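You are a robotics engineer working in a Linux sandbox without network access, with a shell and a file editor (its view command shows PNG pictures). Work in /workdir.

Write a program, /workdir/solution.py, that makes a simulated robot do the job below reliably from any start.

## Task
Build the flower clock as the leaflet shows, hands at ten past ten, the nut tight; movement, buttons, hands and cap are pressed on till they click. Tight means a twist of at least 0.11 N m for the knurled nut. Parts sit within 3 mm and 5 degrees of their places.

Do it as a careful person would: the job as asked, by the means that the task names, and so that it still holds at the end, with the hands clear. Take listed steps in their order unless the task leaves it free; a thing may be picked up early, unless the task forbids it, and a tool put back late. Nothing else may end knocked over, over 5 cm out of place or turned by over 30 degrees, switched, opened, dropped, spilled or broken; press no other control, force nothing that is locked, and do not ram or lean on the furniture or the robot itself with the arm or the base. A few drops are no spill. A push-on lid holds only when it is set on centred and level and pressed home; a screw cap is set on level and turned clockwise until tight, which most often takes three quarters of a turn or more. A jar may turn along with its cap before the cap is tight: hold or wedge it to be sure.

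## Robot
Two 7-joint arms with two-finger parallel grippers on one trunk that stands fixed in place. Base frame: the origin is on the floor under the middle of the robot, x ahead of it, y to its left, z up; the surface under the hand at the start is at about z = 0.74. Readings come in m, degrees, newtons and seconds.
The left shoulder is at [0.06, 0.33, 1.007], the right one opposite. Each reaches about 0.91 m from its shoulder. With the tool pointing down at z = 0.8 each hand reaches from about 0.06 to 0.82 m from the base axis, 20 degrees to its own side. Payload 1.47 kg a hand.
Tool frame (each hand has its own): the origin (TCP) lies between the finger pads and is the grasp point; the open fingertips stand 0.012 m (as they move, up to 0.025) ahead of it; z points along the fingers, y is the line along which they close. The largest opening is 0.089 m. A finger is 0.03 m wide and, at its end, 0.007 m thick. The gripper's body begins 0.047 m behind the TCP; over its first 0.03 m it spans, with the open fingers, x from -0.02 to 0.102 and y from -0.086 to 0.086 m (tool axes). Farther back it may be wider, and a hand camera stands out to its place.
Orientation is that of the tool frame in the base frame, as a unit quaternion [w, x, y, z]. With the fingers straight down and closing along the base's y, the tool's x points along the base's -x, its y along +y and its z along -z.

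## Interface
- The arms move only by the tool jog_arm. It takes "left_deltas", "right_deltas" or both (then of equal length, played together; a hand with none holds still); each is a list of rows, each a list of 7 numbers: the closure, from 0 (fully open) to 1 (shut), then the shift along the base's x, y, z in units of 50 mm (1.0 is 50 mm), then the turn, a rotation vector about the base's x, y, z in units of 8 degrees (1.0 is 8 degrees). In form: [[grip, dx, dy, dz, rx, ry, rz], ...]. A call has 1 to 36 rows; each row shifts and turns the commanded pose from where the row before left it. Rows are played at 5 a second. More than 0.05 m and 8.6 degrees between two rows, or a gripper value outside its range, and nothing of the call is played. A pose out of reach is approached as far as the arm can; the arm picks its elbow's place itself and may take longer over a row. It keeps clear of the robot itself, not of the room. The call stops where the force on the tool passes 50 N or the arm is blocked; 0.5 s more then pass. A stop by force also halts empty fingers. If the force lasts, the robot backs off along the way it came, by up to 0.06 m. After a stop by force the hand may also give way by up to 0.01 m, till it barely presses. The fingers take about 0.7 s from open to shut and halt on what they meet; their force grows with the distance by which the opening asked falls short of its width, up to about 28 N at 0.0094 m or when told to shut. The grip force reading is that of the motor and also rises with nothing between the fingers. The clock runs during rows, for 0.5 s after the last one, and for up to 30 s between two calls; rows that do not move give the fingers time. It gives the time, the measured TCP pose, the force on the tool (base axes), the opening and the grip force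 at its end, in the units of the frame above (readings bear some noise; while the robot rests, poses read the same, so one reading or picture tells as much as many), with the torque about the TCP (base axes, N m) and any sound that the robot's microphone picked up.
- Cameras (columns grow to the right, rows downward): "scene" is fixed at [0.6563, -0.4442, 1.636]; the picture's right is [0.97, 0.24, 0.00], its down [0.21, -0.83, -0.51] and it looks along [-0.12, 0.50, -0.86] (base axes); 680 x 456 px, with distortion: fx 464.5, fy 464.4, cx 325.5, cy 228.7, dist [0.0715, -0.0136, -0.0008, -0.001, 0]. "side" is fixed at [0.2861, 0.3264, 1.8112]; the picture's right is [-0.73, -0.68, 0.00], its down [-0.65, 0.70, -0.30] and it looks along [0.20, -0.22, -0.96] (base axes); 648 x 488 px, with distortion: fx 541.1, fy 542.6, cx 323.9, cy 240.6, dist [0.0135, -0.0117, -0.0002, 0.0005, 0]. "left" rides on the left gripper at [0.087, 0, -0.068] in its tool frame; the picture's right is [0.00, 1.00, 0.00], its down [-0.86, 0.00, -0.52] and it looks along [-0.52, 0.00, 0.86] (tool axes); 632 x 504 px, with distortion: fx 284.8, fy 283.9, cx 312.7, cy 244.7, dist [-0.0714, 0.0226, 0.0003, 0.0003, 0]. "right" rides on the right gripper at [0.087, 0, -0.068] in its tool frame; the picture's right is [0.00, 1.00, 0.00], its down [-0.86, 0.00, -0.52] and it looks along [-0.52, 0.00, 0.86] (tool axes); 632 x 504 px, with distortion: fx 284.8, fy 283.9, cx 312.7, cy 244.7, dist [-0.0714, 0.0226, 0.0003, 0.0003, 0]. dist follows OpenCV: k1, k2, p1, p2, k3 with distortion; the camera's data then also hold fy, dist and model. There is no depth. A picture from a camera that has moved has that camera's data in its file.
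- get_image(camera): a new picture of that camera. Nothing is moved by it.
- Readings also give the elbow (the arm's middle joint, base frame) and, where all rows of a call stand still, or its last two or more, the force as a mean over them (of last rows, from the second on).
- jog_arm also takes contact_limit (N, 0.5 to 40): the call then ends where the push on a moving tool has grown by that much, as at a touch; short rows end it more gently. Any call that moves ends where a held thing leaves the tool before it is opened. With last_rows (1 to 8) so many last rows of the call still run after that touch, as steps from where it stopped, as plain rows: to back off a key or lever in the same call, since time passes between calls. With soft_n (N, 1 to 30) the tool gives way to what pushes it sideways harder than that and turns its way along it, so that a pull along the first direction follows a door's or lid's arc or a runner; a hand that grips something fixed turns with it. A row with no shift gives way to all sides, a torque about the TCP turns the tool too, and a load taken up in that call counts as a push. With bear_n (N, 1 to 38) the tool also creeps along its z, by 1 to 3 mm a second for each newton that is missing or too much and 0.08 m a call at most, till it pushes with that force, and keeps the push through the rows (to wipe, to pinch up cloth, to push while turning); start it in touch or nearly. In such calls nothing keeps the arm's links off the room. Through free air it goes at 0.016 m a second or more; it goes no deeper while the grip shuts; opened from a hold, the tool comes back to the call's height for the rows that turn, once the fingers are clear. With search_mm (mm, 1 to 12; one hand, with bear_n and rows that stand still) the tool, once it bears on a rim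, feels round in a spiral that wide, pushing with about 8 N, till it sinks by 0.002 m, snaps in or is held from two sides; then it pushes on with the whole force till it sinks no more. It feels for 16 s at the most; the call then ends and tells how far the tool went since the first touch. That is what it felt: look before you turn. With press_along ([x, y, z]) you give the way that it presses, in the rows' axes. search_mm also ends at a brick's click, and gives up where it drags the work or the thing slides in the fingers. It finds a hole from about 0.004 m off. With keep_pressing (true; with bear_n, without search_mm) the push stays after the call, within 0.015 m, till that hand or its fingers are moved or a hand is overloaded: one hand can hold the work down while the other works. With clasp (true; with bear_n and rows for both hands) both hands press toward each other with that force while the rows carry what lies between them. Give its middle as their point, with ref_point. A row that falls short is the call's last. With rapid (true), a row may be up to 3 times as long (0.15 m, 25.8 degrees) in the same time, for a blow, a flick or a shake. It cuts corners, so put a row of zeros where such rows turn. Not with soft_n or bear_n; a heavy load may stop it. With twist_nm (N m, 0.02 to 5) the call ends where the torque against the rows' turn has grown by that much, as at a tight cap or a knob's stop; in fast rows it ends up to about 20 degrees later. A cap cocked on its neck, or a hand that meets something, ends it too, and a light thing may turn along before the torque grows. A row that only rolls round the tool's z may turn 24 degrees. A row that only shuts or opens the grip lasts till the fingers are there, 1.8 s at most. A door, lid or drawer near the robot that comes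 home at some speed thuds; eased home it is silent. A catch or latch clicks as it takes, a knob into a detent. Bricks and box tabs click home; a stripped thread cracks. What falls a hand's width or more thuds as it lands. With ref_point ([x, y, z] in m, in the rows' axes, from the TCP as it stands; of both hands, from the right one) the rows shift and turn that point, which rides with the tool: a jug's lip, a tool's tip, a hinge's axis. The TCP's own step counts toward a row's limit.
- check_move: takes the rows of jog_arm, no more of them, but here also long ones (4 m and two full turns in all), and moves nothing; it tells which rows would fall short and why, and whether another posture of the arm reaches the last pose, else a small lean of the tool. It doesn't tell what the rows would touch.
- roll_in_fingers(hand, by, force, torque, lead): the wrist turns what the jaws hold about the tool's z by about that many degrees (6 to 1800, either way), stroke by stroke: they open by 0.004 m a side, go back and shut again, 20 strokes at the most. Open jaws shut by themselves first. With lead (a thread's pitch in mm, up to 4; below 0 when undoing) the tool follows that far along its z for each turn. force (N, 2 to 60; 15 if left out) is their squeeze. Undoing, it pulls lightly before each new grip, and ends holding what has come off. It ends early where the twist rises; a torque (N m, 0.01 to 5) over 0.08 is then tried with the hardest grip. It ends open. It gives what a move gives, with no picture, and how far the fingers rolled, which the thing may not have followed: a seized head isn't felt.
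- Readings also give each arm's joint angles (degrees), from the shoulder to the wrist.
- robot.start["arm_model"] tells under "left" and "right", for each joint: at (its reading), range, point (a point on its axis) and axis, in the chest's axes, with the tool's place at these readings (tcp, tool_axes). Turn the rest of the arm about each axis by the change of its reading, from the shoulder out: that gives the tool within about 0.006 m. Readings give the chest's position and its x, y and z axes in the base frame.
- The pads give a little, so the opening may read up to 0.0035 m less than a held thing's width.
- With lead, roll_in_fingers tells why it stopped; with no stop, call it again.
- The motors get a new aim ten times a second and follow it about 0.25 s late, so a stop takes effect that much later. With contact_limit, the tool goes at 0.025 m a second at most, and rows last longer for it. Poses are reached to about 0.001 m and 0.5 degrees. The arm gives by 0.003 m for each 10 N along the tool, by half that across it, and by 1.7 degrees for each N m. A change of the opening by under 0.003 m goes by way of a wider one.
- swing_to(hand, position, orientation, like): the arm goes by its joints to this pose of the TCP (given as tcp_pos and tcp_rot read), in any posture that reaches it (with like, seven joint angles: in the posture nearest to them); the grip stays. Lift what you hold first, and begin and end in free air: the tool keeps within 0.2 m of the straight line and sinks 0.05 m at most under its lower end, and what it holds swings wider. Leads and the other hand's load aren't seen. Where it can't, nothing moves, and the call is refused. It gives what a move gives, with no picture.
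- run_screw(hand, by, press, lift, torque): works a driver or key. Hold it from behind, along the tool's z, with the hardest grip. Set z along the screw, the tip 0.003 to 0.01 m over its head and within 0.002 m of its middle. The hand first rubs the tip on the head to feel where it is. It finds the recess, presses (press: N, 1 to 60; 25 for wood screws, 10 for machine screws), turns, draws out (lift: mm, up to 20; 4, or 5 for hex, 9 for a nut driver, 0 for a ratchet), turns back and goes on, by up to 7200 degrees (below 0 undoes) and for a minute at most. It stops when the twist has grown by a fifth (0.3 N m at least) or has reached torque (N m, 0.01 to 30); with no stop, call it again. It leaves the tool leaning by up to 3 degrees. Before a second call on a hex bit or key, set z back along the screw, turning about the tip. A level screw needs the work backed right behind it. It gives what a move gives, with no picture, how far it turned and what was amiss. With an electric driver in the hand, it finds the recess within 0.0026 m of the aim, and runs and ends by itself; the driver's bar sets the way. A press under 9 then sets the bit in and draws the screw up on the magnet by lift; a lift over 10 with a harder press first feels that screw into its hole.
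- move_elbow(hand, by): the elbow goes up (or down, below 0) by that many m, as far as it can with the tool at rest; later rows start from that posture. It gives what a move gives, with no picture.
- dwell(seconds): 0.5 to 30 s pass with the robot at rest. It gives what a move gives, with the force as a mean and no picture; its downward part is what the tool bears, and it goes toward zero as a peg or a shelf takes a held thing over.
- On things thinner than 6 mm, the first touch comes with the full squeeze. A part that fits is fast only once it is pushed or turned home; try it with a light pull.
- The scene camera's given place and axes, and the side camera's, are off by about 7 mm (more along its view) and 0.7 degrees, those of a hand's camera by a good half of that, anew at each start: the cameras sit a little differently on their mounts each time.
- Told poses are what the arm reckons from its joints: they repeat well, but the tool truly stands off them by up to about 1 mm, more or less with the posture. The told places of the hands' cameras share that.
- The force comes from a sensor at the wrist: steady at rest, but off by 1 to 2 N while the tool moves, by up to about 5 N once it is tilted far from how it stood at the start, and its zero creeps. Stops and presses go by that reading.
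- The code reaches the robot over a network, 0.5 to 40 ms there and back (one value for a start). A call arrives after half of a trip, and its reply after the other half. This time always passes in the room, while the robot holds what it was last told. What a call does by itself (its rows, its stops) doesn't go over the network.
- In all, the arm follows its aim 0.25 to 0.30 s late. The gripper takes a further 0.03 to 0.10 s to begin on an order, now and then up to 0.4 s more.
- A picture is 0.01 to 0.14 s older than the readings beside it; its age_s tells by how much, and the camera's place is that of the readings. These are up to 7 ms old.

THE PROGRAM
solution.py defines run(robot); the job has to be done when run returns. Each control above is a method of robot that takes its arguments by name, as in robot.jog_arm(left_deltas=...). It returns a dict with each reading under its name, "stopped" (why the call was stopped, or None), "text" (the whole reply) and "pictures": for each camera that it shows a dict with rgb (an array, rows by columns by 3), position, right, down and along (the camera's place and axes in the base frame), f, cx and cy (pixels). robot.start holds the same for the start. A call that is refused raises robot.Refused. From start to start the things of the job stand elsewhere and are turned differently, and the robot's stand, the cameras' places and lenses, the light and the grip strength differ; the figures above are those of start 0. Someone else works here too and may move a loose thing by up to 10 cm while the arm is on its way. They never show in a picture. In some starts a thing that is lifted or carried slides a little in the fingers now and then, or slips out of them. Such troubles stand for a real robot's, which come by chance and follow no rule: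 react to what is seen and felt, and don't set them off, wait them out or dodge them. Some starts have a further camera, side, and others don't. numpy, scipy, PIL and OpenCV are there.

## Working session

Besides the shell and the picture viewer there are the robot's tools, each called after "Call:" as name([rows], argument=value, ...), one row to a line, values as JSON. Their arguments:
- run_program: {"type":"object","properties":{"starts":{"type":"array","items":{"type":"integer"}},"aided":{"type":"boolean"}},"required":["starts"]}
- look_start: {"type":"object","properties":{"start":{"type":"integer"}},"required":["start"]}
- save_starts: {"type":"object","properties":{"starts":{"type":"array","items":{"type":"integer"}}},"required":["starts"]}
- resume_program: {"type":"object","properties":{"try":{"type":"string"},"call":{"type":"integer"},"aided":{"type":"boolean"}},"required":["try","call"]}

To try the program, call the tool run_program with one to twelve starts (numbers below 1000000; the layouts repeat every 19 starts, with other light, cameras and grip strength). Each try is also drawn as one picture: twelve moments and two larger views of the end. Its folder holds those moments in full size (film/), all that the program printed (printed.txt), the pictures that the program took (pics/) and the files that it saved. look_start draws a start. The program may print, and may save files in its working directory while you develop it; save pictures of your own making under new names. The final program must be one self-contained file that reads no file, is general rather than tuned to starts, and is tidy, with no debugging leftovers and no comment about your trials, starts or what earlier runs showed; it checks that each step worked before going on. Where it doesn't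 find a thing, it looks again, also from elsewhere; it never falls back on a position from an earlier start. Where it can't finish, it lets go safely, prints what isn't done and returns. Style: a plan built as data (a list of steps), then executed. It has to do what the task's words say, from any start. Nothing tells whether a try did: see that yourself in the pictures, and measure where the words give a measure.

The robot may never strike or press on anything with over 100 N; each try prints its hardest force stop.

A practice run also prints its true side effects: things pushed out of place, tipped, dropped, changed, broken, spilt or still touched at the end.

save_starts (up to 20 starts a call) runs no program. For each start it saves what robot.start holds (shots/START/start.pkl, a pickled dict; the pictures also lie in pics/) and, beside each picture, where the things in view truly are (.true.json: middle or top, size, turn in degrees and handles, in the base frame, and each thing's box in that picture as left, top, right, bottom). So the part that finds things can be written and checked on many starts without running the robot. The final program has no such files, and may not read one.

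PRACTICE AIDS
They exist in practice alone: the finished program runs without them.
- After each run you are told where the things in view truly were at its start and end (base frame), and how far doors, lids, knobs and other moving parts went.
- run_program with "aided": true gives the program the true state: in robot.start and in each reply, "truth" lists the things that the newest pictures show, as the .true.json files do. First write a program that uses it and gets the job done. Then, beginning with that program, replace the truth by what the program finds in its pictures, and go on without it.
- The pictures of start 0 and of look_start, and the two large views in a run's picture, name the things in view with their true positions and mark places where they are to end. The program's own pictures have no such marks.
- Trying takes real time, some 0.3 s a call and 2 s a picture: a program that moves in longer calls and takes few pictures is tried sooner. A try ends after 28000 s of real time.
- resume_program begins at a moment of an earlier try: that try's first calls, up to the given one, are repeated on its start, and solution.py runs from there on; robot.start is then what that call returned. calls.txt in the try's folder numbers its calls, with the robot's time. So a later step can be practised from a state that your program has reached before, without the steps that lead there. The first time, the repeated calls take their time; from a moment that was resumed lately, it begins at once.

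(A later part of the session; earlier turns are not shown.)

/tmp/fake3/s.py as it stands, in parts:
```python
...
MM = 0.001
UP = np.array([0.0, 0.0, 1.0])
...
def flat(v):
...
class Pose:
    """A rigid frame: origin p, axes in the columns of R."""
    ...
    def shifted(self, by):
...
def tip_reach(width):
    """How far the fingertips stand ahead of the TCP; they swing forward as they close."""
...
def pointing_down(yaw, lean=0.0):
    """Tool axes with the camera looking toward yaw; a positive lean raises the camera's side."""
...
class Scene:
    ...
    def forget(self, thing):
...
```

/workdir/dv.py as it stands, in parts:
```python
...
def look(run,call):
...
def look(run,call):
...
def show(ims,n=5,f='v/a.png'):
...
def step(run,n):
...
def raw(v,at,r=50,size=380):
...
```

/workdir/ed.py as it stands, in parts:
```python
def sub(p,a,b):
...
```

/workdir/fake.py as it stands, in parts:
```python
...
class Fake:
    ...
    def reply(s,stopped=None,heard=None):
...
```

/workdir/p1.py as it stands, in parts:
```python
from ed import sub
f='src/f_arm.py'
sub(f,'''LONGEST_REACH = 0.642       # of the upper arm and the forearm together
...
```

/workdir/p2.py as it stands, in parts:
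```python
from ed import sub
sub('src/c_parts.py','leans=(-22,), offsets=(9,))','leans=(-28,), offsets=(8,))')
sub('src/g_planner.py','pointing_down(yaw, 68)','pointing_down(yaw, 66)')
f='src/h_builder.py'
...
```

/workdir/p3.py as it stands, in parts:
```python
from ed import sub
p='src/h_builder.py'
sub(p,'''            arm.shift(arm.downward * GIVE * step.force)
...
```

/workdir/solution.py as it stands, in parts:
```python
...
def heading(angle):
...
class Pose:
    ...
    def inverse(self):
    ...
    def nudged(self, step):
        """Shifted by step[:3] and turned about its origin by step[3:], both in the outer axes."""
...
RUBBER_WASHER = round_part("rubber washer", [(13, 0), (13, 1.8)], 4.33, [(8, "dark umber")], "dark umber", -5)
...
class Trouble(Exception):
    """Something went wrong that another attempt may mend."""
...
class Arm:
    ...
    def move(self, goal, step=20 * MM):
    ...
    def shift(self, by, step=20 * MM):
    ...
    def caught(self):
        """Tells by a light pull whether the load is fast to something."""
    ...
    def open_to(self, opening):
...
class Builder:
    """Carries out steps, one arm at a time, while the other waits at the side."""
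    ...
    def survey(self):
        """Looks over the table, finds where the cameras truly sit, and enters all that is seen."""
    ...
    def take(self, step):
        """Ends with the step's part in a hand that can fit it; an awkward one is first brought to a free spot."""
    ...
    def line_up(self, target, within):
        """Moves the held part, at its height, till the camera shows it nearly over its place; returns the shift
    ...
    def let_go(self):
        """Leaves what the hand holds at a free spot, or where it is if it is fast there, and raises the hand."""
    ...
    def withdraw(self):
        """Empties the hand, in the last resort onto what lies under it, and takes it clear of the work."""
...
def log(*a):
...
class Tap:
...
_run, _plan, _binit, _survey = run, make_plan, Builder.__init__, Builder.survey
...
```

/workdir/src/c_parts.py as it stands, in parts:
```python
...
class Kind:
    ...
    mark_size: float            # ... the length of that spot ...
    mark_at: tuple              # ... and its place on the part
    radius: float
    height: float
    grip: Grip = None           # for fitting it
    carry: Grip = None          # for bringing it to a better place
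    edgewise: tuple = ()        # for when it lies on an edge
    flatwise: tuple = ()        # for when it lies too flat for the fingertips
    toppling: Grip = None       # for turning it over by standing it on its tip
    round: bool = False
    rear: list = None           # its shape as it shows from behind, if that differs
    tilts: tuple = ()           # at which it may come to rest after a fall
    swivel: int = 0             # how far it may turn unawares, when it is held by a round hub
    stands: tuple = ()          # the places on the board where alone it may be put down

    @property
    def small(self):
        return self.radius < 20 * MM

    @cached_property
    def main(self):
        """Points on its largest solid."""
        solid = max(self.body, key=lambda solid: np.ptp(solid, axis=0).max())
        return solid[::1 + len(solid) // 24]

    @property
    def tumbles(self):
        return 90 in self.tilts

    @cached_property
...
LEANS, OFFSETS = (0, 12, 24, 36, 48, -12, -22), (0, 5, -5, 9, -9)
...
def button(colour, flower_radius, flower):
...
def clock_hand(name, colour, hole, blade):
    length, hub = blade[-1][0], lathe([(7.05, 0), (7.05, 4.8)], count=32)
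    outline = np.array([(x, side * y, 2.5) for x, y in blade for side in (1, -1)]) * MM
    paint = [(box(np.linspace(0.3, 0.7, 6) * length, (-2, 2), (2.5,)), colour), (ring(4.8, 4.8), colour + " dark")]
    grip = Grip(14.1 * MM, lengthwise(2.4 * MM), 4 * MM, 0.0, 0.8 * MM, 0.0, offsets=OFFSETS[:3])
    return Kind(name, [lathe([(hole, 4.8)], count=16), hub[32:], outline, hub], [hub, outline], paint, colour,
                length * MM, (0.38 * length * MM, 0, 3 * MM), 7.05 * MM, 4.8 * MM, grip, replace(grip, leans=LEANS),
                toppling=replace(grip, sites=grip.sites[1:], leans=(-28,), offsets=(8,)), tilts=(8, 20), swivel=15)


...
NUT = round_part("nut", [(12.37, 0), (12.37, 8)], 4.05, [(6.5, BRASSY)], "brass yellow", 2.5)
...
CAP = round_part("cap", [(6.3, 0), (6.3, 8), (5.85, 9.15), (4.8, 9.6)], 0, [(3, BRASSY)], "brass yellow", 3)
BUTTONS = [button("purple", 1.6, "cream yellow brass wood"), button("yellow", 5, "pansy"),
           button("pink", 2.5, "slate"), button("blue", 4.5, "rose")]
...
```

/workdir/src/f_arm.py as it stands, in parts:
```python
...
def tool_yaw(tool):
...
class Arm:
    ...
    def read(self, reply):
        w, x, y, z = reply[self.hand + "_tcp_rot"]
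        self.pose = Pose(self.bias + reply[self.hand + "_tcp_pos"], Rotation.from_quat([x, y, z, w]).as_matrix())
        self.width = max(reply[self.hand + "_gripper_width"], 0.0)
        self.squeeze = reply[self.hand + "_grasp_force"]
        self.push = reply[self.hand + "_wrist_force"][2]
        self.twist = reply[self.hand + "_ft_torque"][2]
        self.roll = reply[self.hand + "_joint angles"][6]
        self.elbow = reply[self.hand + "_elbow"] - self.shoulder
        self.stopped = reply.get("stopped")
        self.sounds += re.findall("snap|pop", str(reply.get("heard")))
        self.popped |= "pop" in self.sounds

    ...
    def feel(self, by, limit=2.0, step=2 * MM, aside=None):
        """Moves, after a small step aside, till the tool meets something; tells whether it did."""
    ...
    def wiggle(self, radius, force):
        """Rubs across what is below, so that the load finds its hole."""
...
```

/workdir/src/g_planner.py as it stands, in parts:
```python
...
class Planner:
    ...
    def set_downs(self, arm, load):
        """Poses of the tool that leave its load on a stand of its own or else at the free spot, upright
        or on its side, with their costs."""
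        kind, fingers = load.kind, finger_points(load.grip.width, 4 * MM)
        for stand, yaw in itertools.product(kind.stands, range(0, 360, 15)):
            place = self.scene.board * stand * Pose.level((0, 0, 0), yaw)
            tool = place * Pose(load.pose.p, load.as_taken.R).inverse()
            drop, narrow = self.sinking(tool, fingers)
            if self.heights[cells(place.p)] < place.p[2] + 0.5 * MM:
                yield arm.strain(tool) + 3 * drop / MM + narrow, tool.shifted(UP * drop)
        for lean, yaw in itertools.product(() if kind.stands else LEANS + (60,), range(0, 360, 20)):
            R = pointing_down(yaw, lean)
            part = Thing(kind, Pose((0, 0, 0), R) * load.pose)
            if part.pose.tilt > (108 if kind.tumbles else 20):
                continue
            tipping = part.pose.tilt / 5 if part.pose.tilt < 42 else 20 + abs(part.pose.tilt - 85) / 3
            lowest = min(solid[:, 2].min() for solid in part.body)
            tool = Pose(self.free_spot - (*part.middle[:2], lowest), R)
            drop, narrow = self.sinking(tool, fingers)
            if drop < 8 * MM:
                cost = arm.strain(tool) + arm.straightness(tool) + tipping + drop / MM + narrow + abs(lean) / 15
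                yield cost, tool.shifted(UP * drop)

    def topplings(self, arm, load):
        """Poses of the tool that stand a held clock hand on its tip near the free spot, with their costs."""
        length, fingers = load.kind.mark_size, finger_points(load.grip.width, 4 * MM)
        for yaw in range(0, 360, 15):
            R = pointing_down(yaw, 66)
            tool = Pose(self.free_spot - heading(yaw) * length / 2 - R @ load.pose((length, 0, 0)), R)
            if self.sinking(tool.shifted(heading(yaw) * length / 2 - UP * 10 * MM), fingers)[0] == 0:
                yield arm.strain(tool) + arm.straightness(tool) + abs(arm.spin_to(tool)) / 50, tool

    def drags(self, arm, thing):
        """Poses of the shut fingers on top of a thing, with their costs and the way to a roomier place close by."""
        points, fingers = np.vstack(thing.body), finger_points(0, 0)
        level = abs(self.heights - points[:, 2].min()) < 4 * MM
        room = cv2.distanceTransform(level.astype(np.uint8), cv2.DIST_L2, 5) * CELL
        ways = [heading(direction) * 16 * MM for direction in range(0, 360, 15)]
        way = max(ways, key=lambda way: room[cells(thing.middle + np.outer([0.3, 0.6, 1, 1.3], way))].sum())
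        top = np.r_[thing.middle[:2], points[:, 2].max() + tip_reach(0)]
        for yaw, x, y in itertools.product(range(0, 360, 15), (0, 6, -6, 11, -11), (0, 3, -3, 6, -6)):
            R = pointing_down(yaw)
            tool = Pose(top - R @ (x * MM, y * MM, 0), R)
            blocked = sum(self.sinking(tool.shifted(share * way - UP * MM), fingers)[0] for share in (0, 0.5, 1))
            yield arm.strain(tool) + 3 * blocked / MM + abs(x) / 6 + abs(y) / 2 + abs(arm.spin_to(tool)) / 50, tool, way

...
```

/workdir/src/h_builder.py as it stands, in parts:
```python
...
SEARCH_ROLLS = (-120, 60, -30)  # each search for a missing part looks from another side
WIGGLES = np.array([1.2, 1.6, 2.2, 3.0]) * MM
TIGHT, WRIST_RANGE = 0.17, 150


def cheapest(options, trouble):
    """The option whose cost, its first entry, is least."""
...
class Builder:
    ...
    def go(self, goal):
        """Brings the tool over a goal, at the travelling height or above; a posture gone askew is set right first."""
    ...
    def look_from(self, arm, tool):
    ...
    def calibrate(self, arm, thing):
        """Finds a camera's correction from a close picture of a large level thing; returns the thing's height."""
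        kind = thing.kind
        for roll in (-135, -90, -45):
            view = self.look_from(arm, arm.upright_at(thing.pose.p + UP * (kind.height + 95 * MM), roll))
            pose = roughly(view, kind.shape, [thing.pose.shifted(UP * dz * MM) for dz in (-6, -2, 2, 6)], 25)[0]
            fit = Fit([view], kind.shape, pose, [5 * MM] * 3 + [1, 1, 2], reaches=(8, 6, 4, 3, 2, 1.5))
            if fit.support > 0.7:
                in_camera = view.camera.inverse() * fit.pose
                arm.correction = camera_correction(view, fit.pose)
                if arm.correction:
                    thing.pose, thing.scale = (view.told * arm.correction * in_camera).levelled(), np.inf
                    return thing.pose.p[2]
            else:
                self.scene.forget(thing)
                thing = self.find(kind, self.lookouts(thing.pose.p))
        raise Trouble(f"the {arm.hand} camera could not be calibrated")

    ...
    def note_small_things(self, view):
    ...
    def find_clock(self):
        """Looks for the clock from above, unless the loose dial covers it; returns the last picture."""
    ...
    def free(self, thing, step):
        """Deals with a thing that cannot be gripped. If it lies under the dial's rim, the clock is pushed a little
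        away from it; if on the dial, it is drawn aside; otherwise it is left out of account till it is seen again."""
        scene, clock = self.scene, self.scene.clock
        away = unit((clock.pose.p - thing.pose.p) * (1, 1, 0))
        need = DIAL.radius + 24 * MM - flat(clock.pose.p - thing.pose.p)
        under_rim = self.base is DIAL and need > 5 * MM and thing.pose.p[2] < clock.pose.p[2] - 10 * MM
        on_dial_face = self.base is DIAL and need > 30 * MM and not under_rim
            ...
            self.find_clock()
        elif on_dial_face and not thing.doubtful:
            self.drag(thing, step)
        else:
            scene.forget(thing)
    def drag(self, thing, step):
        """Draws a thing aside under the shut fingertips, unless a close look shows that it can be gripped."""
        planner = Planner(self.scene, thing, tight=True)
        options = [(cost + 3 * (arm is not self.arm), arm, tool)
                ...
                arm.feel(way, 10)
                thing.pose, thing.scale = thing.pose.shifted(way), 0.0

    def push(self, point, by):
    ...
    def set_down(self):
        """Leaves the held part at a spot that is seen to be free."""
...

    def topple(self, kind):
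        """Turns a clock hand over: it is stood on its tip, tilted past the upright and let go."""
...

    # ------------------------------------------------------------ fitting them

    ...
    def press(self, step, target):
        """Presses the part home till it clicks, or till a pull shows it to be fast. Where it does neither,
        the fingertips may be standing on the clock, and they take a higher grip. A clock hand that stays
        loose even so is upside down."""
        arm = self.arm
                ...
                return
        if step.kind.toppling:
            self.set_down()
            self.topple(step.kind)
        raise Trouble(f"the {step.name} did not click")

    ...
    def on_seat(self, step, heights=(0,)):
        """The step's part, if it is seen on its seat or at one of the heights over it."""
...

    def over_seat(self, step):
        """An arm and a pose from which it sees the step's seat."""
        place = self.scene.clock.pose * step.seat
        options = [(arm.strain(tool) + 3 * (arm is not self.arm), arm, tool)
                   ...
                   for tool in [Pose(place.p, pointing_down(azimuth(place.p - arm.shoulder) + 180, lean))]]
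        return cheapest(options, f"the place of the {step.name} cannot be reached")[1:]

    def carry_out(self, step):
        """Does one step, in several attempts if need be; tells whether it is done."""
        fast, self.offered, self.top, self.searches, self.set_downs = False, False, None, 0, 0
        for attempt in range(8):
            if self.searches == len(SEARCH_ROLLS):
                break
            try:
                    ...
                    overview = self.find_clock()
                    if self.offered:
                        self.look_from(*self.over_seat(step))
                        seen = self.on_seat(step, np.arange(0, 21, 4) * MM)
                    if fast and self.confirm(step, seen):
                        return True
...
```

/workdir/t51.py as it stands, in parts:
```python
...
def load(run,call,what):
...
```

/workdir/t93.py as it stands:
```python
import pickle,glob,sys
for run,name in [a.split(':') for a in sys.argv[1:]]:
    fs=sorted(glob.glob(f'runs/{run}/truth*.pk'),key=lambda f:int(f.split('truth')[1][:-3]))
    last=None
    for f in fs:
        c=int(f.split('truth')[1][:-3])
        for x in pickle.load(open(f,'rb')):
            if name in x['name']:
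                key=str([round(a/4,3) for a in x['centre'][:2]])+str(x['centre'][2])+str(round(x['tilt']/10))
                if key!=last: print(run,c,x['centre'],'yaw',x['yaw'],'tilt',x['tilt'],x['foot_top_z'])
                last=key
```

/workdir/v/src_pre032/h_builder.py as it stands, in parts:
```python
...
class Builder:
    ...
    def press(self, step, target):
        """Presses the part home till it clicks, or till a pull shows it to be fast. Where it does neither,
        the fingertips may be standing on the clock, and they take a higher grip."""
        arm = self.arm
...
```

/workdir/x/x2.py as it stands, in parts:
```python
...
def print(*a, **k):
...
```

```bash
cd /workdir; python t93.py 033_start11:nut | tail -8; for s in 5 20; do echo "== $s"; sed -n '/WEDGED cap/,$p' runs/033_start$s/log.txt | grep -E "drag|push|inspect |plan_grasp|close_on|grasp.feel|settles|see_load|False" | sed -E 's/ a[0-9]+ / /; s/Tz[-0-9.]+ //; s/ q[-0-9,]+//; s/\{.contact_limit.: /cl/; s/stopped in row.*/STOP/' | cut -c1-170 | head -44; done
```

```text
033_start11 4 [0.652, 0.215, 0.753] yaw -90.0 tilt 0 [0.749, 0.757]
033_start11 116 [0.558, -0.071, 0.831] yaw -90.0 tilt 72 [0.818, 0.844]
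033_start11 123 [0.572, -0.07, 0.753] yaw -88.0 tilt 0 [0.749, 0.757]
033_start11 132 [0.526, -0.132, 0.753] yaw -79.0 tilt 0 [0.749, 0.757]
033_start11 140 [0.64, 0.071, 0.822] yaw 155.0 tilt 0 [0.818, 0.826]
033_start11 142 [0.641, 0.071, 0.793] yaw 155.0 tilt 0 [0.789, 0.798]
033_start11 150 [0.64, 0.069, 0.791] yaw -98.0 tilt 0 [0.787, 0.795]
== 5
   plan_grasp 0.1s: cap (701.9 115.1 749.1) y-0.0 t0.0 s0.63: left grip (710.9 115.1 778.4) yaw 180 lean 0 in(-9.0 0.0 29.3) ground True play 0.006
   inspect 0.4s: cap (701.9 115.1 749.1) y-0.0 t0.0 s0.63 -> None
   plan_grasp 0.2s: cap (494.6 267.0 759.0) y-178.9 t109.6 s0.52: left CARRY (508.6 264.8 780.9) yaw 171 lean 12 in(-9.3 0.0 24.4) ground True play 0.006
   inspect 0.5s: cap (494.6 267.0 759.0) y-178.9 t109.6 s0.52 -> None
   plan_grasp 0.1s: cap (850.8 596.4 742.9) y144.2 t73.2 s0.46: left CARRY (840.4 590.4 767.2) yaw -127 lean 48 in(-10.6 4.6 24.5) ground True play 0.006
   inspect 0.1s: cap (850.8 596.4 742.9) y144.2 t73.2 s0.46 -> None
   plan_grasp 1.3s: cap (607.5 69.5 781.9) y0.0 t0.9 s0.90: None
379 l drag.inspect.look_from.look get_image #109
   inspect 0.9s: cap (607.5 69.5 781.9) y0.0 t0.9 s0.90 -> cap (606.8 68.9 781.9) y-0.0 t0.0 s0.83
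   plan_grasp 1.3s: cap (606.8 68.9 781.9) y-0.0 t0.0 s0.83: None
380 732s l free.drag.go.travel 2r d(5.7 -1.9 -1.6)  -> (605.6 68.2 841.4) F[-0.1, 0.1, -0.4] w0.0 g20.3  
381 733s l take.free.drag.move 2r d(-0.0 -0.2 -13.9)  -> (606.1 68.3 827.6) F[0.1, 0.0, -0.4] w0.0 g20.7  
382 735s l take.free.drag.feel 10r d(0.0 0.0 -17.0) cl3} -> (605.8 67.7 815.8) F[-0.6, 0.1, 0.8] w0.0 g20.5 STOP
383 736s l take.free.drag.shift 2r d(-0.4 0.2 -2.2)  -> (605.9 67.7 815.3) F[-1.1, 0.7, 2.9] w0.0 g20.3  
384 738s l take.free.drag.feel 9r d(-13.9 8.0 0.0) cl10} -> (592.3 75.9 814.3) F[1.4, -0.9, 2.2] w0.0 g22.3  
   plan_grasp 0.2s: cap (593.0 76.9 781.9) y-0.0 t0.0 s0.83: left CARRY (597.4 81.3 813.1) yaw 45 lean 36 in(-13.3 -0.0 29.0) ground True play 0.006
   inspect 0.8s: cap (593.0 76.9 781.9) y-0.0 t0.0 s0.83 -> None
   plan_grasp 0.1s: cap (612.0 96.1 784.9) y48.0 t25.3 s0.90: None
392 l drag.inspect.look_from.look get_image #112
   inspect 1.4s: cap (612.0 96.1 784.9) y48.0 t25.3 s0.90 -> cap (611.2 96.7 781.9) y0.0 t0.0 s0.80
   plan_grasp 1.3s: cap (611.2 96.7 781.9) y0.0 t0.0 s0.80: None
393 760s l free.drag.go.travel 2r d(1.4 0.2 -0.6)  -> (613.1 97.0 841.3) F[-0.1, 0.0, -0.4] w0.0 g19.6  
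394 761s l take.free.drag.move 2r d(-0.5 0.4 -13.8)  -> (612.4 97.5 828.0) F[-0.2, -0.1, -0.4] w0.0 g19.0  
395 763s l take.free.drag.feel 10r d(0.0 0.0 -17.0) cl3} -> (612.4 97.4 816.4) F[-0.5, 0.3, 1.4] w0.0 g19.6 STOP
396 764s l take.free.drag.shift 2r d(-0.4 0.2 -2.2)  -> (612.2 97.3 816.1) F[0.7, -0.1, 2.4] w0.0 g19.7  
397 766s l take.free.drag.feel 9r d(13.9 8.0 0.0) cl10} -> (623.9 103.4 815.5) F[-2.3, -2.2, 3.6] w0.0 g19.3  
   plan_grasp 1.2s: cap (625.1 104.7 781.9) y0.0 t0.0 s0.80: left grip (630.3 107.7 809.8) yaw -150 lean 0 in(-6.0 0.0 27.9) ground False play 0.003
   inspect 2.3s: cap (625.1 104.7 781.9) y0.0 t0.0 s0.80 -> None
   plan_grasp 0.2s: cap (650.5 119.7 781.9) y0.0 t0.0 s0.73: left grip (650.5 119.7 809.8) yaw -180 lean 0 in(0.0 0.0 27.9) ground False play 0.006
   inspect 1.9s: cap (650.5 119.7 781.9) y0.0 t0.0 s0.73 -> cap (650.3 119.3 781.9) y-0.0 t0.0 s0.67
   plan_grasp 0.2s: cap (650.3 119.3 781.9) y-0.0 t0.0 s0.67: left grip (642.5 123.8 809.8) yaw 150 lean 0 in(9.0 0.0 27.9) ground False play 0.006
404 781s l do.take.grasp.feel 9r d(0.1 -0.4 -15.6) cl2.0} -> (641.2 123.3 825.4) F[-0.2, 0.0, 0.9] w24.5 g0.0 STOP
   plan_grasp 0.1s: cap (706.0 149.9 754.4) y-24.3 t43.7 s0.68: None
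   plan_grasp 1.1s: cap (651.4 121.1 782.6) y-0.0 t0.0 s0.82: None
410 l drag.inspect.look_from.look get_image #116
   inspect 0.9s: cap (651.4 121.1 782.6) y-0.0 t0.0 s0.82 -> cap (650.7 119.0 782.6) y0.0 t0.0 s0.88
   plan_grasp 1.1s: cap (650.7 119.0 782.6) y0.0 t0.0 s0.88: left CARRY (650.0 117.8 815.0) yaw -120 lean 18 in(11.4 0.0 30.4) ground True play 0.003
   plan_grasp 1.1s: cap (650.7 119.0 782.6) y0.0 t0.0 s0.88: left CARRY (650.0 117.8 815.0) yaw -120 lean 18 in(11.4 0.0 30.4) ground True play 0.003
   inspect 1.5s: cap (650.7 119.0 782.6) y0.0 t0.0 s0.88 -> cap (651.5 121.2 782.6) y-0.0 t0.0 s0.46
   plan_grasp 1.1s: cap (651.5 121.2 782.6) y-0.0 t0.0 s0.46: None
   plan_grasp 1.2s: cap (652.4 119.6 782.6) y-0.0 t0.0 s0.88: None
416 l drag.inspect.look_from.look get_image #119
   inspect 1.2s: cap (652.4 119.6 782.6) y-0.0 t0.0 s0.88 -> cap (651.0 119.4 782.6) y-0.0 t0.0 s0.90
   plan_grasp 1.1s: cap (651.0 119.4 782.6) y-0.0 t0.0 s0.90: None
== 20
   plan_grasp 0.8s: cap (631.8 -16.9 790.7) y-0.0 t180.0 s0.75: None
192 r drag.inspect.look_from.look get_image #49
   inspect 1.4s: cap (631.8 -16.9 790.7) y-0.0 t180.0 s0.75 -> cap (632.8 -17.3 790.7) y-0.0 t180.0 s0.78
   plan_grasp 0.8s: cap (632.8 -17.3 790.7) y-0.0 t180.0 s0.78: None
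193 347s r free.drag.go.travel 2r d(-0.1 6.0 -2.3)  -> (633.5 -10.4 839.9) F[0.0, 0.2, 0.1] w0.0 g19.9  
194 348s r take.free.drag.move 2r d(0.4 -0.7 -13.4)  -> (634.1 -11.2 826.9) F[-0.3, 0.1, 0.1] w0.0 g20.7  
195 350s r take.free.drag.feel 10r d(0.0 0.0 -17.0) cl3} -> (634.0 -10.6 812.9) F[-0.2, 0.3, 0.4] w0.0 g21.4 STOP
196 351s r take.free.drag.shift 2r d(-0.4 -0.2 -2.2)  -> (633.8 -10.6 812.8) F[0.7, 0.5, 2.8] w0.0 g21.9  
197 353s r take.free.drag.feel 9r d(-4.1 15.5 0.0) cl10} -> (630.4 2.4 813.0) F[0.1, -1.1, 3.1] w0.0 g22.4  
   plan_grasp 1.1s: cap (628.7 -1.9 790.7) y-0.0 t180.0 s0.78: None
199 r drag.inspect.look_from.look get_image #50
   inspect 2.4s: cap (628.7 -1.9 790.7) y-0.0 t180.0 s0.78 -> cap (611.9 -11.8 790.7) y-0.0 t176.9 s0.87
   plan_grasp 0.9s: cap (611.9 -11.8 790.7) y-0.0 t176.9 s0.87: None
200 361s r free.drag.go.travel 5r d(-12.9 -10.9 1.1)  -> (616.1 -10.9 840.3) F[-0.3, 0.0, 0.2] w0.0 g20.5  
201 362s r take.free.drag.move 2r d(-0.3 -0.0 -13.6)  -> (615.8 -10.9 825.9) F[-0.7, 0.4, 0.1] w0.0 g19.6  
202 365s r take.free.drag.feel 10r d(0.0 0.0 -17.0) cl3} -> (615.8 -10.6 813.9) F[-0.3, -0.1, 1.1] w0.0 g19.9 STOP
203 366s r take.free.drag.shift 2r d(-0.4 -0.2 -2.2)  -> (615.8 -10.5 813.8) F[-1.3, -0.4, 3.3] w0.0 g19.9  
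204 368s r take.free.drag.feel 9r d(11.3 11.3 0.0) cl10} -> (626.7 0.4 811.4) F[-0.3, 0.1, 0.1] w0.0 g20.1  
   plan_grasp 0.9s: cap (623.2 -0.4 790.7) y-0.0 t176.9 s0.87: None
206 r drag.inspect.look_from.look get_image #51
   inspect 1.9s: cap (623.2 -0.4 790.7) y-0.0 t176.9 s0.87 -> cap (611.1 -11.1 790.7) y0.0 t180.0 s0.76
   plan_grasp 0.9s: cap (611.1 -11.1 790.7) y0.0 t180.0 s0.76: None
207 375s r free.drag.go.travel 2r d(-8.6 -9.2 -1.5)  -> (615.4 -9.9 840.1) F[-0.5, 0.2, 0.1] w0.0 g22.0  
208 376s r take.free.drag.move 2r d(-0.2 -0.1 -13.7)  -> (615.4 -9.8 826.2) F[-0.6, 0.3, 0.1] w0.0 g21.9  
209 379s r take.free.drag.feel 10r d(0.0 0.0 -17.0) cl3} -> (615.9 -9.1 812.9) F[-0.4, 0.3, 0.5] w0.0 g22.0 STOP
210 380s r take.free.drag.shift 2r d(-0.4 -0.2 -2.2)  -> (616.2 -9.0 812.8) F[-1.1, -0.4, 3.1] w0.0 g22.0  
211 381s r take.free.drag.feel 9r d(11.3 11.3 0.0) cl10} -> (621.3 -2.4 813.2) F[-0.3, 0.8, 2.3] w0.0 g21.9 STOP
   plan_grasp 0.8s: cap (622.4 0.2 790.7) y0.0 t180.0 s0.76: None
213 r drag.inspect.look_from.look get_image #52
   inspect 1.7s: cap (622.4 0.2 790.7) y0.0 t180.0 s0.76 -> cap (613.4 -9.4 790.7) y-0.0 t180.0 s0.76
   plan_grasp 0.8s: cap (613.4 -9.4 790.7) y-0.0 t180.0 s0.76: None
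214 388s r free.drag.go.travel 4r d(-0.8 -18.3 1.4)  -> (622.7 -19.1 840.3) F[-0.4, 0.3, -0.1] w0.0 g22.2  
215 389s r take.free.drag.move 2r d(0.5 0.7 -13.8)  -> (623.1 -18.3 826.2) F[-0.6, 0.3, -0.2] w0.0 g22.9  
216 391s r take.free.drag.feel 10r d(0.0 0.0 -17.0) cl3} -> (623.5 -17.8 813.8) F[-0.2, 0.3, 0.6] w0.0 g22.9 STOP
217 392s r take.free.drag.shift 2r d(-0.4 -0.2 -2.2)  -> (623.4 -17.8 813.8) F[0.9, 0.8, 2.8] w0.0 g22.8  
218 395s r take.free.drag.feel 9r d(11.3 11.3 0.0) cl10} -> (633.7 -7.7 813.9) F[-3.1, -1.5, 5.1] w0.0 g22.1  
   plan_grasp 0.8s: cap (624.8 1.9 790.7) y-0.0 t180.0 s0.76: None
220 r drag.inspect.look_from.look get_image #53
   inspect 1.7s: cap (624.8 1.9 790.7) y-0.0 t180.0 s0.76 -> cap (614.7 -7.6 790.7) y-0.0 t180.0 s0.75
   plan_grasp 0.8s: cap (614.7 -7.6 790.7) y-0.0 t180.0 s0.75: None
221 402s r free.drag.go.travel 4r d(-6.7 -3.0 0.7)  -> (619.7 -0.3 839.9) F[-0.1, 0.1, 0.1] w0.0 g20.7  
222 403s r take.free.drag.move 2r d(0.3 0.1 -13.4)  -> (620.2 -0.1 827.0) F[-0.3, 0.3, 0.1] w0.0 g20.9  
223 406s r take.free.drag.feel 10r d(0.0 0.0 -17.0) cl3} -> (620.1 0.6 813.0) F[-0.6, 0.2, 0.5] w0.0 g20.5 STOP
224 406s r take.free.drag.shift 2r d(-0.4 -0.2 -2.2)  -> (620.5 0.7 813.1) F[-0.7, -0.2, 3.0] w0.0 g20.5  
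```

```bash
cd /workdir; cat > t95.py <<'E'
from dv import *
ims=[]
for run,call,at in [('033_start20',192,(.6328,-.0173,.787)),('033_start20',199,(.612,-.012,.787)),('033_start20',213,(.613,-.009,.787)),('033_start5',379,(.607,.069,.787)),('033_start5',410,(.651,.119,.787)),('033_start5',416,(.651,.119,.787))]:
    b,v=look(run,call); ims.append(raw(v,at,60,330))
show(ims,3)
E
python t95.py; grep -n "def shows_hole" -A16 src/e_scene.py; grep -n "def judge" -A32 src/e_scene.py; sed -n '/=== step 18/,/WEDGED cap/p' runs/033_start20/log.txt | tail -22 | cut -c1-170
```

```text
97:def shows_hole(view, thing):
98-    """Whether the middle of a part's top is dark: then this is its underside."""
99-    middle, face = (sample(view.smooth, view.project(thing.pose(ring(r, thing.kind.height / MM)))[None]).mean((0, 2))
100-                    for r in (0.6, 3))
101-    return middle.min() < 0.6 * np.percentile(face, 20)
102-
103-
104-def judge(view, kind, fit, behind=()):
105-    """The thing that a fit stands for, scored by its edges and its colours."""
106-    thing = Thing(kind, fit.pose, scale=view.scale(fit.pose.p))
107-    hidden = view.hidden | view.mask(behind)
108-    share = paint_share(view, kind.paint, thing.pose, hidden)
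109-    facing = fit.pose.R[:, 2] @ unit(view.camera.p - thing.middle) > 0.4
110-    if kind in BUTTONS and share < 0.35:
111-        inside = (view.mask(thing.body) & ~hidden) > 0
112-        share = max(share, min(0.45, view.coloured(kind.mark)[inside].sum() / (inside.sum() + 1)))
113-        underside = [(ring(r, kind.height / MM), kind.mark + " glare") for r in (5.5, 10)]
104:def judge(view, kind, fit, behind=()):
105-    """The thing that a fit stands for, scored by its edges and its colours."""
106-    thing = Thing(kind, fit.pose, scale=view.scale(fit.pose.p))
107-    hidden = view.hidden | view.mask(behind)
108-    share = paint_share(view, kind.paint, thing.pose, hidden)
109-    facing = fit.pose.R[:, 2] @ unit(view.camera.p - thing.middle) > 0.4
110-    if kind in BUTTONS and share < 0.35:
111-        inside = (view.mask(thing.body) & ~hidden) > 0
112-        share = max(share, min(0.45, view.coloured(kind.mark)[inside].sum() / (inside.sum() + 1)))
113-        underside = [(ring(r, kind.height / MM), kind.mark + " glare") for r in (5.5, 10)]
114-        plain = paint_share(view, underside, fit.pose, hidden)
115-        if facing and plain > 0.8 and paint_share(view, kind.paint[1:], fit.pose, hidden) < 0.1:
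116-            thing, share = thing.turned_over(), 0.55
117-        elif thing.pose.tilt > 90:
118-            thing = thing.turned_over()
119-    if kind is NUT and thing.pose.tilt > 90 or kind is CAP and facing and shows_hole(view, thing):
120-        thing = thing.turned_over()
121-    in_view = min(1.0, fit.count / (0.45 * np.pi * kind.radius * thing.scale))
122-    misfit = max(abs(fit.bloom) - 0.4, 0) if kind.small else 0.0
123-    thing.score = fit.support * min(1.0, 0.25 + share) * np.sqrt(in_view) / (1 + misfit)
124-    return thing
125-
126-
127-def distinctness(view, thing, hidden):
128-    """How well a part stands out as a whole: inside the picture and, if it is of one colour,
129-    filled with that colour and not surrounded by it."""
130-    kind, middle = thing.kind, Pose(thing.middle)
131-    if view.shows(view.project(np.vstack(thing.body)), np.zeros_like(hidden)).mean() < 0.8:
132-        return 0.0
133-    if kind in BUTTONS or not kind.round:
134-        return 1.0
135-    outline = view.outline(thing.body)[0] - middle.p
136-    filled = paint_share(view, [(np.vstack([0.55 * outline, 0.8 * outline]), kind.mark + " glare")], middle, hidden)
173 310s r do.lower.settles.feel 9r d(-0.3 -0.1 -13.3) a0 {'contact_limit': 3} -> (591.3 20.6 821.8) F[-0.2, -0.3, -0.8] Tz-0.02 w14.0 g28.0 q34,-71 stopped in row 8 (rig
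174 311s r _exp.do.release.open_to 1r d(0.0 0.0 0.0) a0  -> (591.4 20.3 822.8) F[-0.4, 0.0, 0.1] Tz-0.02 w20.8 g0.1 q34,-72  
175 313s r do.on_seat.go.travel 3r d(0.0 0.0 17.8) a0  -> (591.0 20.1 840.5) F[-0.4, 0.0, -0.1] Tz-0.02 w20.8 g0.0 q35,-72  
176 r _exp.do.on_seat.look get_image #46
   see_clock 0.1s: True (589.7 21.1 780.7) y-0.1 t0.1 [sup 0.96 n829 b-0.05]
   seen_at 0.0s: minute hand (589.7 20.9 796.9) y-61.0 t0.1 s0.93 miss (0.1 -0.1 0.2) y-0.8 t0.0 [sup 0.93 n122 b-0.00]
   plan_grasp 0.2s: cap (425.3 48.1 739.3) y-0.0 t0.0 s1.00: right grip (416.3 48.1 767.2) yaw 180 lean 0 in(9.0 0.0 27.9) ground False play 0.006
177 315s r look_from.go.swing.travel 5r d(0.0 0.0 69.1) a0  -> (590.7 20.3 909.5) F[-0.1, 0.0, 0.1] Tz-0.02 w88.8 g0.0 q36,-74  
178 318s r look_from.go.swing.swing swing_to #46  -> (416.1 48.5 909.9) F[-0.2, 0.1, 0.2] Tz-0.02 w88.8 g0.2 q-6,46  
179 319s r inspect.look_from.go.travel 3r d(1.3 -0.3 -68.0) a0  -> (417.5 47.7 842.0) F[-0.2, -0.1, 0.2] Tz-0.01 w88.4 g0.0 q-5,45  
180 r take.inspect.look_from.look get_image #47
   inspect 0.5s: cap (425.3 48.1 739.3) y-0.0 t0.0 s1.00 -> cap (425.6 48.8 739.2) y0.0 t0.0 s0.94
   plan_grasp 0.2s: cap (425.6 48.8 739.2) y0.0 t0.0 s0.94: right grip (416.6 48.8 767.1) yaw -180 lean 0 in(9.0 0.0 27.9) ground False play 0.006
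181 321s r take.grasp.go.travel 2r d(0.0 1.5 -1.9) a0  -> (417.1 49.5 839.8) F[-0.4, -0.2, 0.2] Tz-0.02 w24.4 g0.0 q-5,46  
182 322s r _wedge.take.grasp.move 4r d(0.5 -0.5 -59.2) a0  -> (417.7 48.7 781.1) F[-0.3, 0.2, 0.1] Tz-0.02 w24.4 g0.1 q-6,44  
183 325s r _wedge.take.grasp.feel 9r d(-0.1 0.3 -14.5) a0 {'contact_limit': 2.0} -> (418.0 49.1 766.2) F[-0.2, 0.1, 0.2] Tz-0.01 w24.4 g0.1 q-6,44  
184 326s r _wedge.take.grasp.close_on 1r d(0.0 0.0 0.0) a0  -> (418.0 49.1 766.3) F[-0.3, 0.0, 0.3] Tz-0.01 w12.8 g28.2 q-6,44  
185 329s r _exp._wedge.go.travel 12r d(192.5 -70.3 76.9) a0  -> (610.3 -22.1 843.7) F[-0.4, 0.0, 0.0] Tz-0.02 w12.8 g27.9 q-8,26  
186 331s r _exp._wedge.feel 7r d(0.2 0.9 -22.7) a0 {'contact_limit': 2.0} -> (610.6 -20.7 825.8) F[-0.7, -0.1, 1.4] Tz-0.01 w12.8 g27.7 q-8,26 stopped in row 7 (right han
187 332s r _exp._wedge.release.open_to 1r d(0.0 0.0 0.0) a0  -> (610.5 -20.8 825.7) F[-0.3, 0.0, 0.1] Tz-0.02 w19.6 g0.1 q-8,26  
188 333s r _exp._wedge.go.travel 3r d(0.0 0.0 14.7) a0  -> (611.2 -20.9 840.0) F[-0.2, 0.2, 0.1] Tz-0.02 w19.6 g0.1 q-8,26  
   WEDGED cap
```

View /workdir/v/a.png

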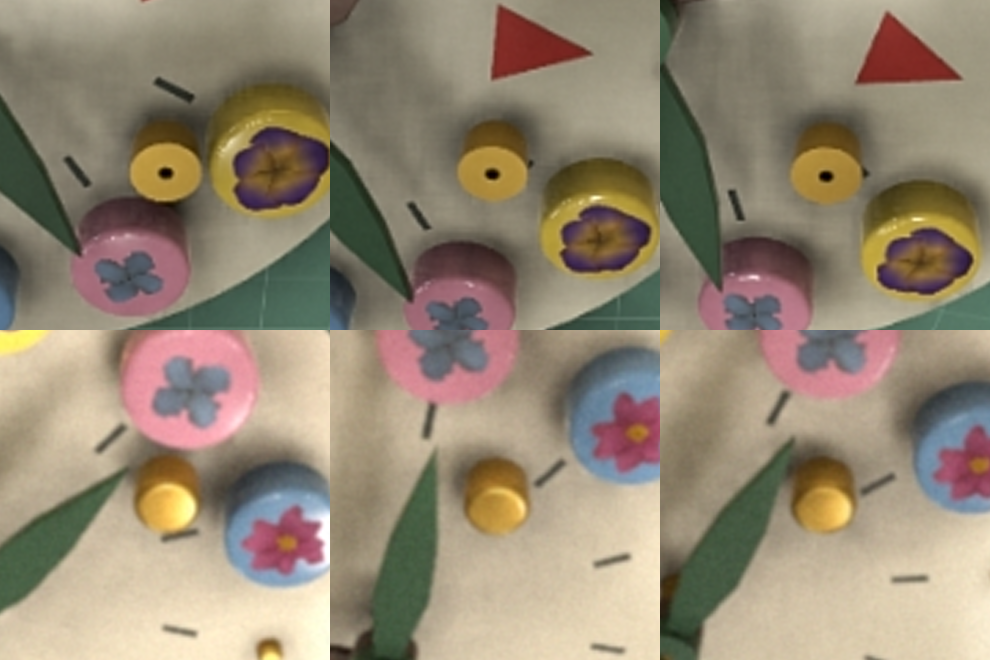

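```bash
cd /workdir; cp -r src v/src_run033; cat > p4.py <<'E'
from ed import sub
def cut(p,a,b):
    s=open(p).read(); i=s.index(a); j=s.index(b,i); open(p,'w').write(s[:i]+s[j:])
H,G,C,F='src/h_builder.py','src/g_planner.py','src/c_parts.py','src/f_arm.py'
# no toppling
cut(H,'    def topple(self','    # ------------------------------------------------------------ fitting them')
cut(G,'    def topplings(self','    def drags(')
sub(H,'''        if step.kind.toppling:
            self.set_down()
            self.topple(step.kind)
''','')
sub(H,'''and they take a higher grip. A clock hand that stays
        loose even so is upside down."""''','''and they take a higher grip."""''')
sub(C,'''    toppling: Grip = None       # for turning it over by standing it on its tip
''','')
sub(C,'''replace(grip, leans=LEANS),
                toppling=replace(grip, sites=grip.sites[1:], leans=(-28,), offsets=(8,)), tilts=(8, 20), swivel=15)''','''replace(grip, leans=LEANS),
                tilts=(8, 20), swivel=15)''')
# flips
sub(C,'''    @cached_property
    def attitudes''','''    @property
    def steepest(self):
        """The greatest tilt at which it can be let go without ending upside down."""
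        return 175.5 - np.degrees(np.arctan2(self.radius, self.height / 2)) if self.tumbles else 20

    @cached_property
    def attitudes''')
sub(G,"if part.pose.tilt > (108 if kind.tumbles else 20):","if part.pose.tilt > kind.steepest:")
sub(G,"LEANS + (60,)","LEANS + (60, 66)")
sub(C,'''BUTTONS = [button(''','''NUT.carry, CAP.carry = (replace(kind.carry, least_bite=0.5 * MM) for kind in (NUT, CAP))
BUTTONS = [button(''')
# drag
sub(H,"        elif on_dial_face and not thing.doubtful:","        elif on_dial_face and not thing.doubtful and flat(clock.pose.p - self.clock_home) < 30 * MM:")
sub(H,'''                thing.pose, thing.scale = thing.pose.shifted(way), 0.0
''','''                self.scene.forget(thing)
                self.note_small_things(self.find_clock())
''')
sub(H,'''        """Draws a thing aside under the shut fingertips, unless a close look shows that it can be gripped."""''','''        """Draws a thing aside under the shut fingertips, unless a close look shows that it can be gripped.
        The whole clock may slide along, so it is looked for afresh."""''')
# washer
sub(H,'''    def over_seat(self, step):
        """An arm and a pose from which it sees the step's seat."""
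''','''    def push_down(self, step):
        """Pushes a washer that hangs on the shaft onto its seat, with a fingertip on either side of the shaft."""
        arm, seat = self.arm, self.scene.clock.pose * step.seat
        arm.opening = 13 * MM
        tool = Pose(seat.p + UP * (step.kind.height + tip_reach(arm.opening)), pointing_down(tool_yaw(arm.pose)))
        self.go(tool)
        if arm.feel(tool.p - arm.pose.p, 3, step=3 * MM) and arm.pose.p[2] > tool.p[2] + 3 * MM:
            arm.wiggle(2 * MM, 2)
            arm.feel(tool.p - arm.pose.p, 5)
        self.go(tool)

    def left_over_seat(self, step):
        """The step's part, if an earlier attempt has left it on or over its seat."""
''')
sub(H,'''        return cheapest(options, f"the place of the {step.name} cannot be reached")[1:]

    def carry_out''','''        self.look_from(*cheapest(options, f"the place of the {step.name} cannot be reached")[1:])
        return self.on_seat(step, np.arange(0, 21, 4) * MM)

    def carry_out''')
sub(H,'''                    if self.offered:
                        self.look_from(*self.over_seat(step))
                        seen = self.on_seat(step, np.arange(0, 21, 4) * MM)
''','''                    seen = self.left_over_seat(step) if self.offered else None
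                    if seen and step.kind.grip.gentle:
                        self.push_down(step)
                        seen = self.left_over_seat(step)
''')
# patience
sub(H,'''        for attempt in range(8):
            if self.searches == len(SEARCH_ROLLS):
''','''        deadline = self.arm.time + PATIENCE
        for attempt in range(8):
            if self.searches == len(SEARCH_ROLLS) or self.arm.time > deadline:
''')
sub(H,'''TIGHT, WRIST_RANGE = 0.17, 150
''','''TIGHT, WRIST_RANGE = 0.17, 150
PATIENCE = 900                  # seconds, after which a step gets no further attempt
''')
sub(F,'''        self.stopped = reply.get("stopped")
''','''        self.time, self.stopped = reply["time"], reply.get("stopped")
''')
E
PYTHONPATH=. python p4.py; grep -n "over_seat\|topple" src/*.py x/x4.py | cut -c1-140; cat src/z_dev.py | sed -n 60,140p
```

```text
src/h_builder.py:600:    def left_over_seat(self, step):
src/h_builder.py:621:                    seen = self.left_over_seat(step) if self.offered else None
src/h_builder.py:624:                        seen = self.left_over_seat(step)
x/x4.py:54:                    b.take(plan[i]); b.set_down(); b.topple(plan[i].kind); log('   FLIPPED')
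x/x4.py:55:                except Trouble as e: print('topple:', e); b.let_go()
            h = k.get('hand') or k.get('camera') or ('left' if 'left_deltas' in k else 'right')
            s.t = r.get('time', s.t); s.pics += name == 'get_image'
            rows = np.array(k.get(h + '_deltas', np.zeros((0, 7))))
            what = f'{len(rows)}r d{mm(rows[:, 1:4].sum(0) * .05)} a{np.linalg.norm(rows[:, 4:].sum(0)) * 8:.0f}' if len(rows) else f'{name} #{s.pics}'
            lim = {a: round(b, 2) if isinstance(b, float) else b for a, b in k.items() if not a.endswith('deltas') and name == 'jog_arm'}
            if name == 'get_image':
                log(s.calls, h[0], where(), what)
                if r.get('truth'):
                    s.truth = r['truth']; pickle.dump(r['truth'], open(f'truth{s.calls}.pk', 'wb'))
            else:
                log(f"{s.calls} {s.t:.0f}s {h[0]} {where()} {what} {lim or ''} -> {mm(r[h + '_tcp_pos'])} F{r[h + '_wrist_force']} Tz{r[h + '_ft_torque'][2]} w{r[h + '_gripper_width'] * 1000:.1f} g{r[h + '_grasp_force']} q{r[h + '_joint angles'][2]:.0f},{r[h + '_joint angles'][6]:.0f}", str(r.get('stopped') or '')[:60], r.get('heard') or '')
            return r
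        return call
def spy(cls, name, tell):
    if not hasattr(cls, name): return
    f = getattr(cls, name)
    @functools.wraps(f)
    def wrapped(s, *a, **k):
        t = time.process_time()
        try: r = f(s, *a, **k)
        except Trouble as e:
            log(f'   {name}: TROUBLE {e}'); raise
        try: log(f'   {name} {time.process_time() - t:.1f}s:', tell(s, r, *a, **k))
        except Exception as e: log(f'   {name} (tell failed {e!r})')
        return r
    setattr(cls, name, wrapped)
_LASTFIT = [None]
_fit_init = Fit.__init__
def _fi(s, *a, **k):
    _fit_init(s, *a, **k); _LASTFIT[0] = s
Fit.__init__ = _fi
def lf(): f = _LASTFIT[0]; return f'[sup {f.support:.2f} n{f.count} b{f.bloom:.2f}]'
def th(t): return t and f'{t.kind.name} {ps(t.pose)} s{t.score:.2f}'
def gs(g): return f'{g.arm.hand} {"grip" if g.load.grip is g.load.kind.grip else "CARRY"} {mm(g.tool.p)} yaw {wrap(tool_yaw(g.tool)):.0f} lean {180 - g.tool.tilt:.0f} in{mm(g.load.pose.p)} ground {g.on_ground} play {g.play}'
spy(Builder, 'see_clock', lambda s, r, *a, **k: f'{r} {ps(s.scene.clock.pose)} {lf()}')
spy(Builder, 'see_load', lambda s, r, v: f'{r} d{mm(s.arm.load.pose.p - s.arm.load.as_taken.p)} t{(s.arm.load.as_taken.inverse() * s.arm.load.pose).tilt:.1f} y{(s.arm.load.as_taken.inverse() * s.arm.load.pose).yaw:.1f} world {ps(v.tool * s.arm.load.pose)}')
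spy(Builder, 'seen_at', lambda s, r, v, st, h: f'{th(r)} miss {ps((s.scene.clock.pose * st.seat).inverse() * r.pose)} {lf()}')
spy(Builder, 'inspect', lambda s, r, t, *a: f'{th(t)} -> {th(r)}')
spy(Builder, 'plan_grasp', lambda s, r, t, *a: f'{th(t)}: {r[1] and gs(r[1])}')
spy(Builder, 'calibrate', lambda s, r, arm, t: f'{th(t)} corr {mm(arm.correction.p)} {turn_of(arm.correction.R)}')
spy(Builder, 'survey', lambda s, r: f'board {ps(s.scene.board)} leaflet {ps(s.scene.leaflet)} clock {ps(s.scene.clock.pose)}\n' + '\n'.join('      ' + th(t) for t in s.scene.things))
spy(Builder, 'gap', lambda s, r, t: f'{r * 1000:.1f} off {mm((s.arm.pose * s.arm.load.pose).p - (s.scene.clock.pose * t).p)}')
spy(Scene, 'locate_board', lambda s, r, *a: f'{ps(s.board)} {lf()}')
RESUME = None
INJECT = {}
_bring = Builder.bring
def _br(s, step):
    tap = s.left.robot; i = [p.name for p in make_plan()].index(step.name)
    rng = np.random.default_rng(int(abs(s.scene.board.p[:2]).sum() * 1e7) + i)
    if rng.random() < INJECT.pop(i, 0): tap.drop = rng.uniform(*INJECT.get('at', (0, 1))); print('inject', i, end=' ')
    return _bring(s, step)
Builder.bring = _br
UNTIL = 99
_carry = Builder.carry_out
def _co(s, step):
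    tap = s.left.robot; i = [p.name for p in make_plan()].index(step.name)
    if i >= UNTIL: return False
    open(f'step{i}.z', 'wb').write(dumps((s, tap.calls, i)))
    log(f'=== step {i} {step.name} after call {tap.calls}'); t, c = tap.t, tap.calls
    r = _carry(s, step)
    _TIMES.append(f'{i}:{tap.t - t:.0f}' + ('' if r else '!'))
    return r
Builder.carry_out = _co
_TIMES = []
_run, _plan, _binit, _survey = run, make_plan, Builder.__init__, Builder.survey
def run(robot):
    global make_plan
    import os
    _LOG[0] = open('log.txt', 'w'); tap = Tap(robot); t0 = time.time(); first = [0]
    def init(s, robot, plan):
        _binit(s, robot, plan); tap.builder = s
        if RESUME:
            b, tap.calls, i = loads(base64.b64decode(RESUME), tap)
            s.__dict__.update(b.__dict__); del plan[:i]
            if s.fitted: s.scene.clock.kind = assembly(s.base, s.fitted)
    Builder.__init__ = init
    if RESUME: Builder.survey = lambda s: None
    try: _run(tap)
    except Exception:
        print(traceback.format_exc()[-1200:]); log(traceback.format_exc())
    print(f'sim {tap.t:.0f}s real {time.time() - t0:.0f}s cpu {time.process_time():.0f}s calls {tap.calls} pics {tap.pics}', ' '.join(_TIMES))
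```

```bash
cd /workdir; cat > x/x5.py <<'E'

# ---- experiment: cocked washers and real flips
_call = Tap.__getattr__
_T0 = time.time()
def _ga(s, name):
    if time.time() - _T0 > 1400: raise KeyboardInterrupt
    return _call(s, name)
Tap.__getattr__ = _ga
def _flip(b, step):
    global shows_hole
    keep, shows_hole = shows_hole, lambda *a: False
    try:
        b.top, b.searches, b.set_downs = -UP, 0, 0
        b.take(step); b.set_down()
    except Trouble as e: print('flip:', e); b.let_go()
    shows_hole = keep; log('   FLIPPED', step.name)
_screw, _lower, _cocked = Builder.regrip, Builder.lower, set()
def _exp(robot):
    plan = _plan(); b = Builder(robot, plan); b.survey()
    rng = np.random.default_rng(int(abs(b.scene.board.p[:2]).sum() * 1e7)); mode = rng.integers(2); print('mode', mode)
    def lower(s, step, target):
        if step.kind.grip.gentle and step.name not in _cocked:
            _cocked.add(step.name); arm = s.arm
            aside = s.line_up(target, 1.2 * MM) + heading(rng.uniform(0, 360)) * rng.choice([0, 0, 1.5]) * MM
            held = arm.pose * arm.load.pose
            if step.kind is RUBBER_WASHER:
                arm.move(held.nudged(np.r_[aside + UP * 3 * MM, arm.pose.R[:, 1] * rng.uniform(20, 28)]) * arm.load.pose.inverse())
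                arm.feel(-UP * 9 * MM)
            else:
                arm.shift(heading(rng.uniform(0, 360)) * 1.5 * MM + aside)
            arm.open_to(40 * MM); log('   COCKED')
            raise Trouble('cocked')
        return _lower(s, step, target)
    Builder.lower = lower
    def do(*steps):
        for i in steps:
            r = b.carry_out(plan[i])
            if not r or i in (4, 19): print('step', i, r)
    try:
        do(0, 1, 2)
        if mode == 0:
            do(3); _flip(b, plan[4])
            def regrip(s, target):
                _screw(s, target)
                if s.arm.caught(): print('nut caught on thread'); raise KeyboardInterrupt
            Builder.regrip = regrip
            do(4)
        else:
            _flip(b, plan[19]); do(19)
        b.withdraw()
    except KeyboardInterrupt: print('cut')
_run = _exp
E
python fake.py 5 until=6 | tail -3;  python build.py exp=x/x5.py; python -m pyflakes solution.py 2>/dev/null | head
```

```text
Not done: yellow button at 1, pink button at 2, blue button at 3, purple button at 4, yellow button at 5, pink button at 6, blue button at 7, purple button at 8, yellow button at 9, pink button at 10, blue button at 11, hour hand, minute hand, cap
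sim 318s real 25s cpu 26s calls 210 pics 41 0:34 1:42 2:20 3:36 4:123 5:26
fast 2 thread -0.08
2277 lines
```

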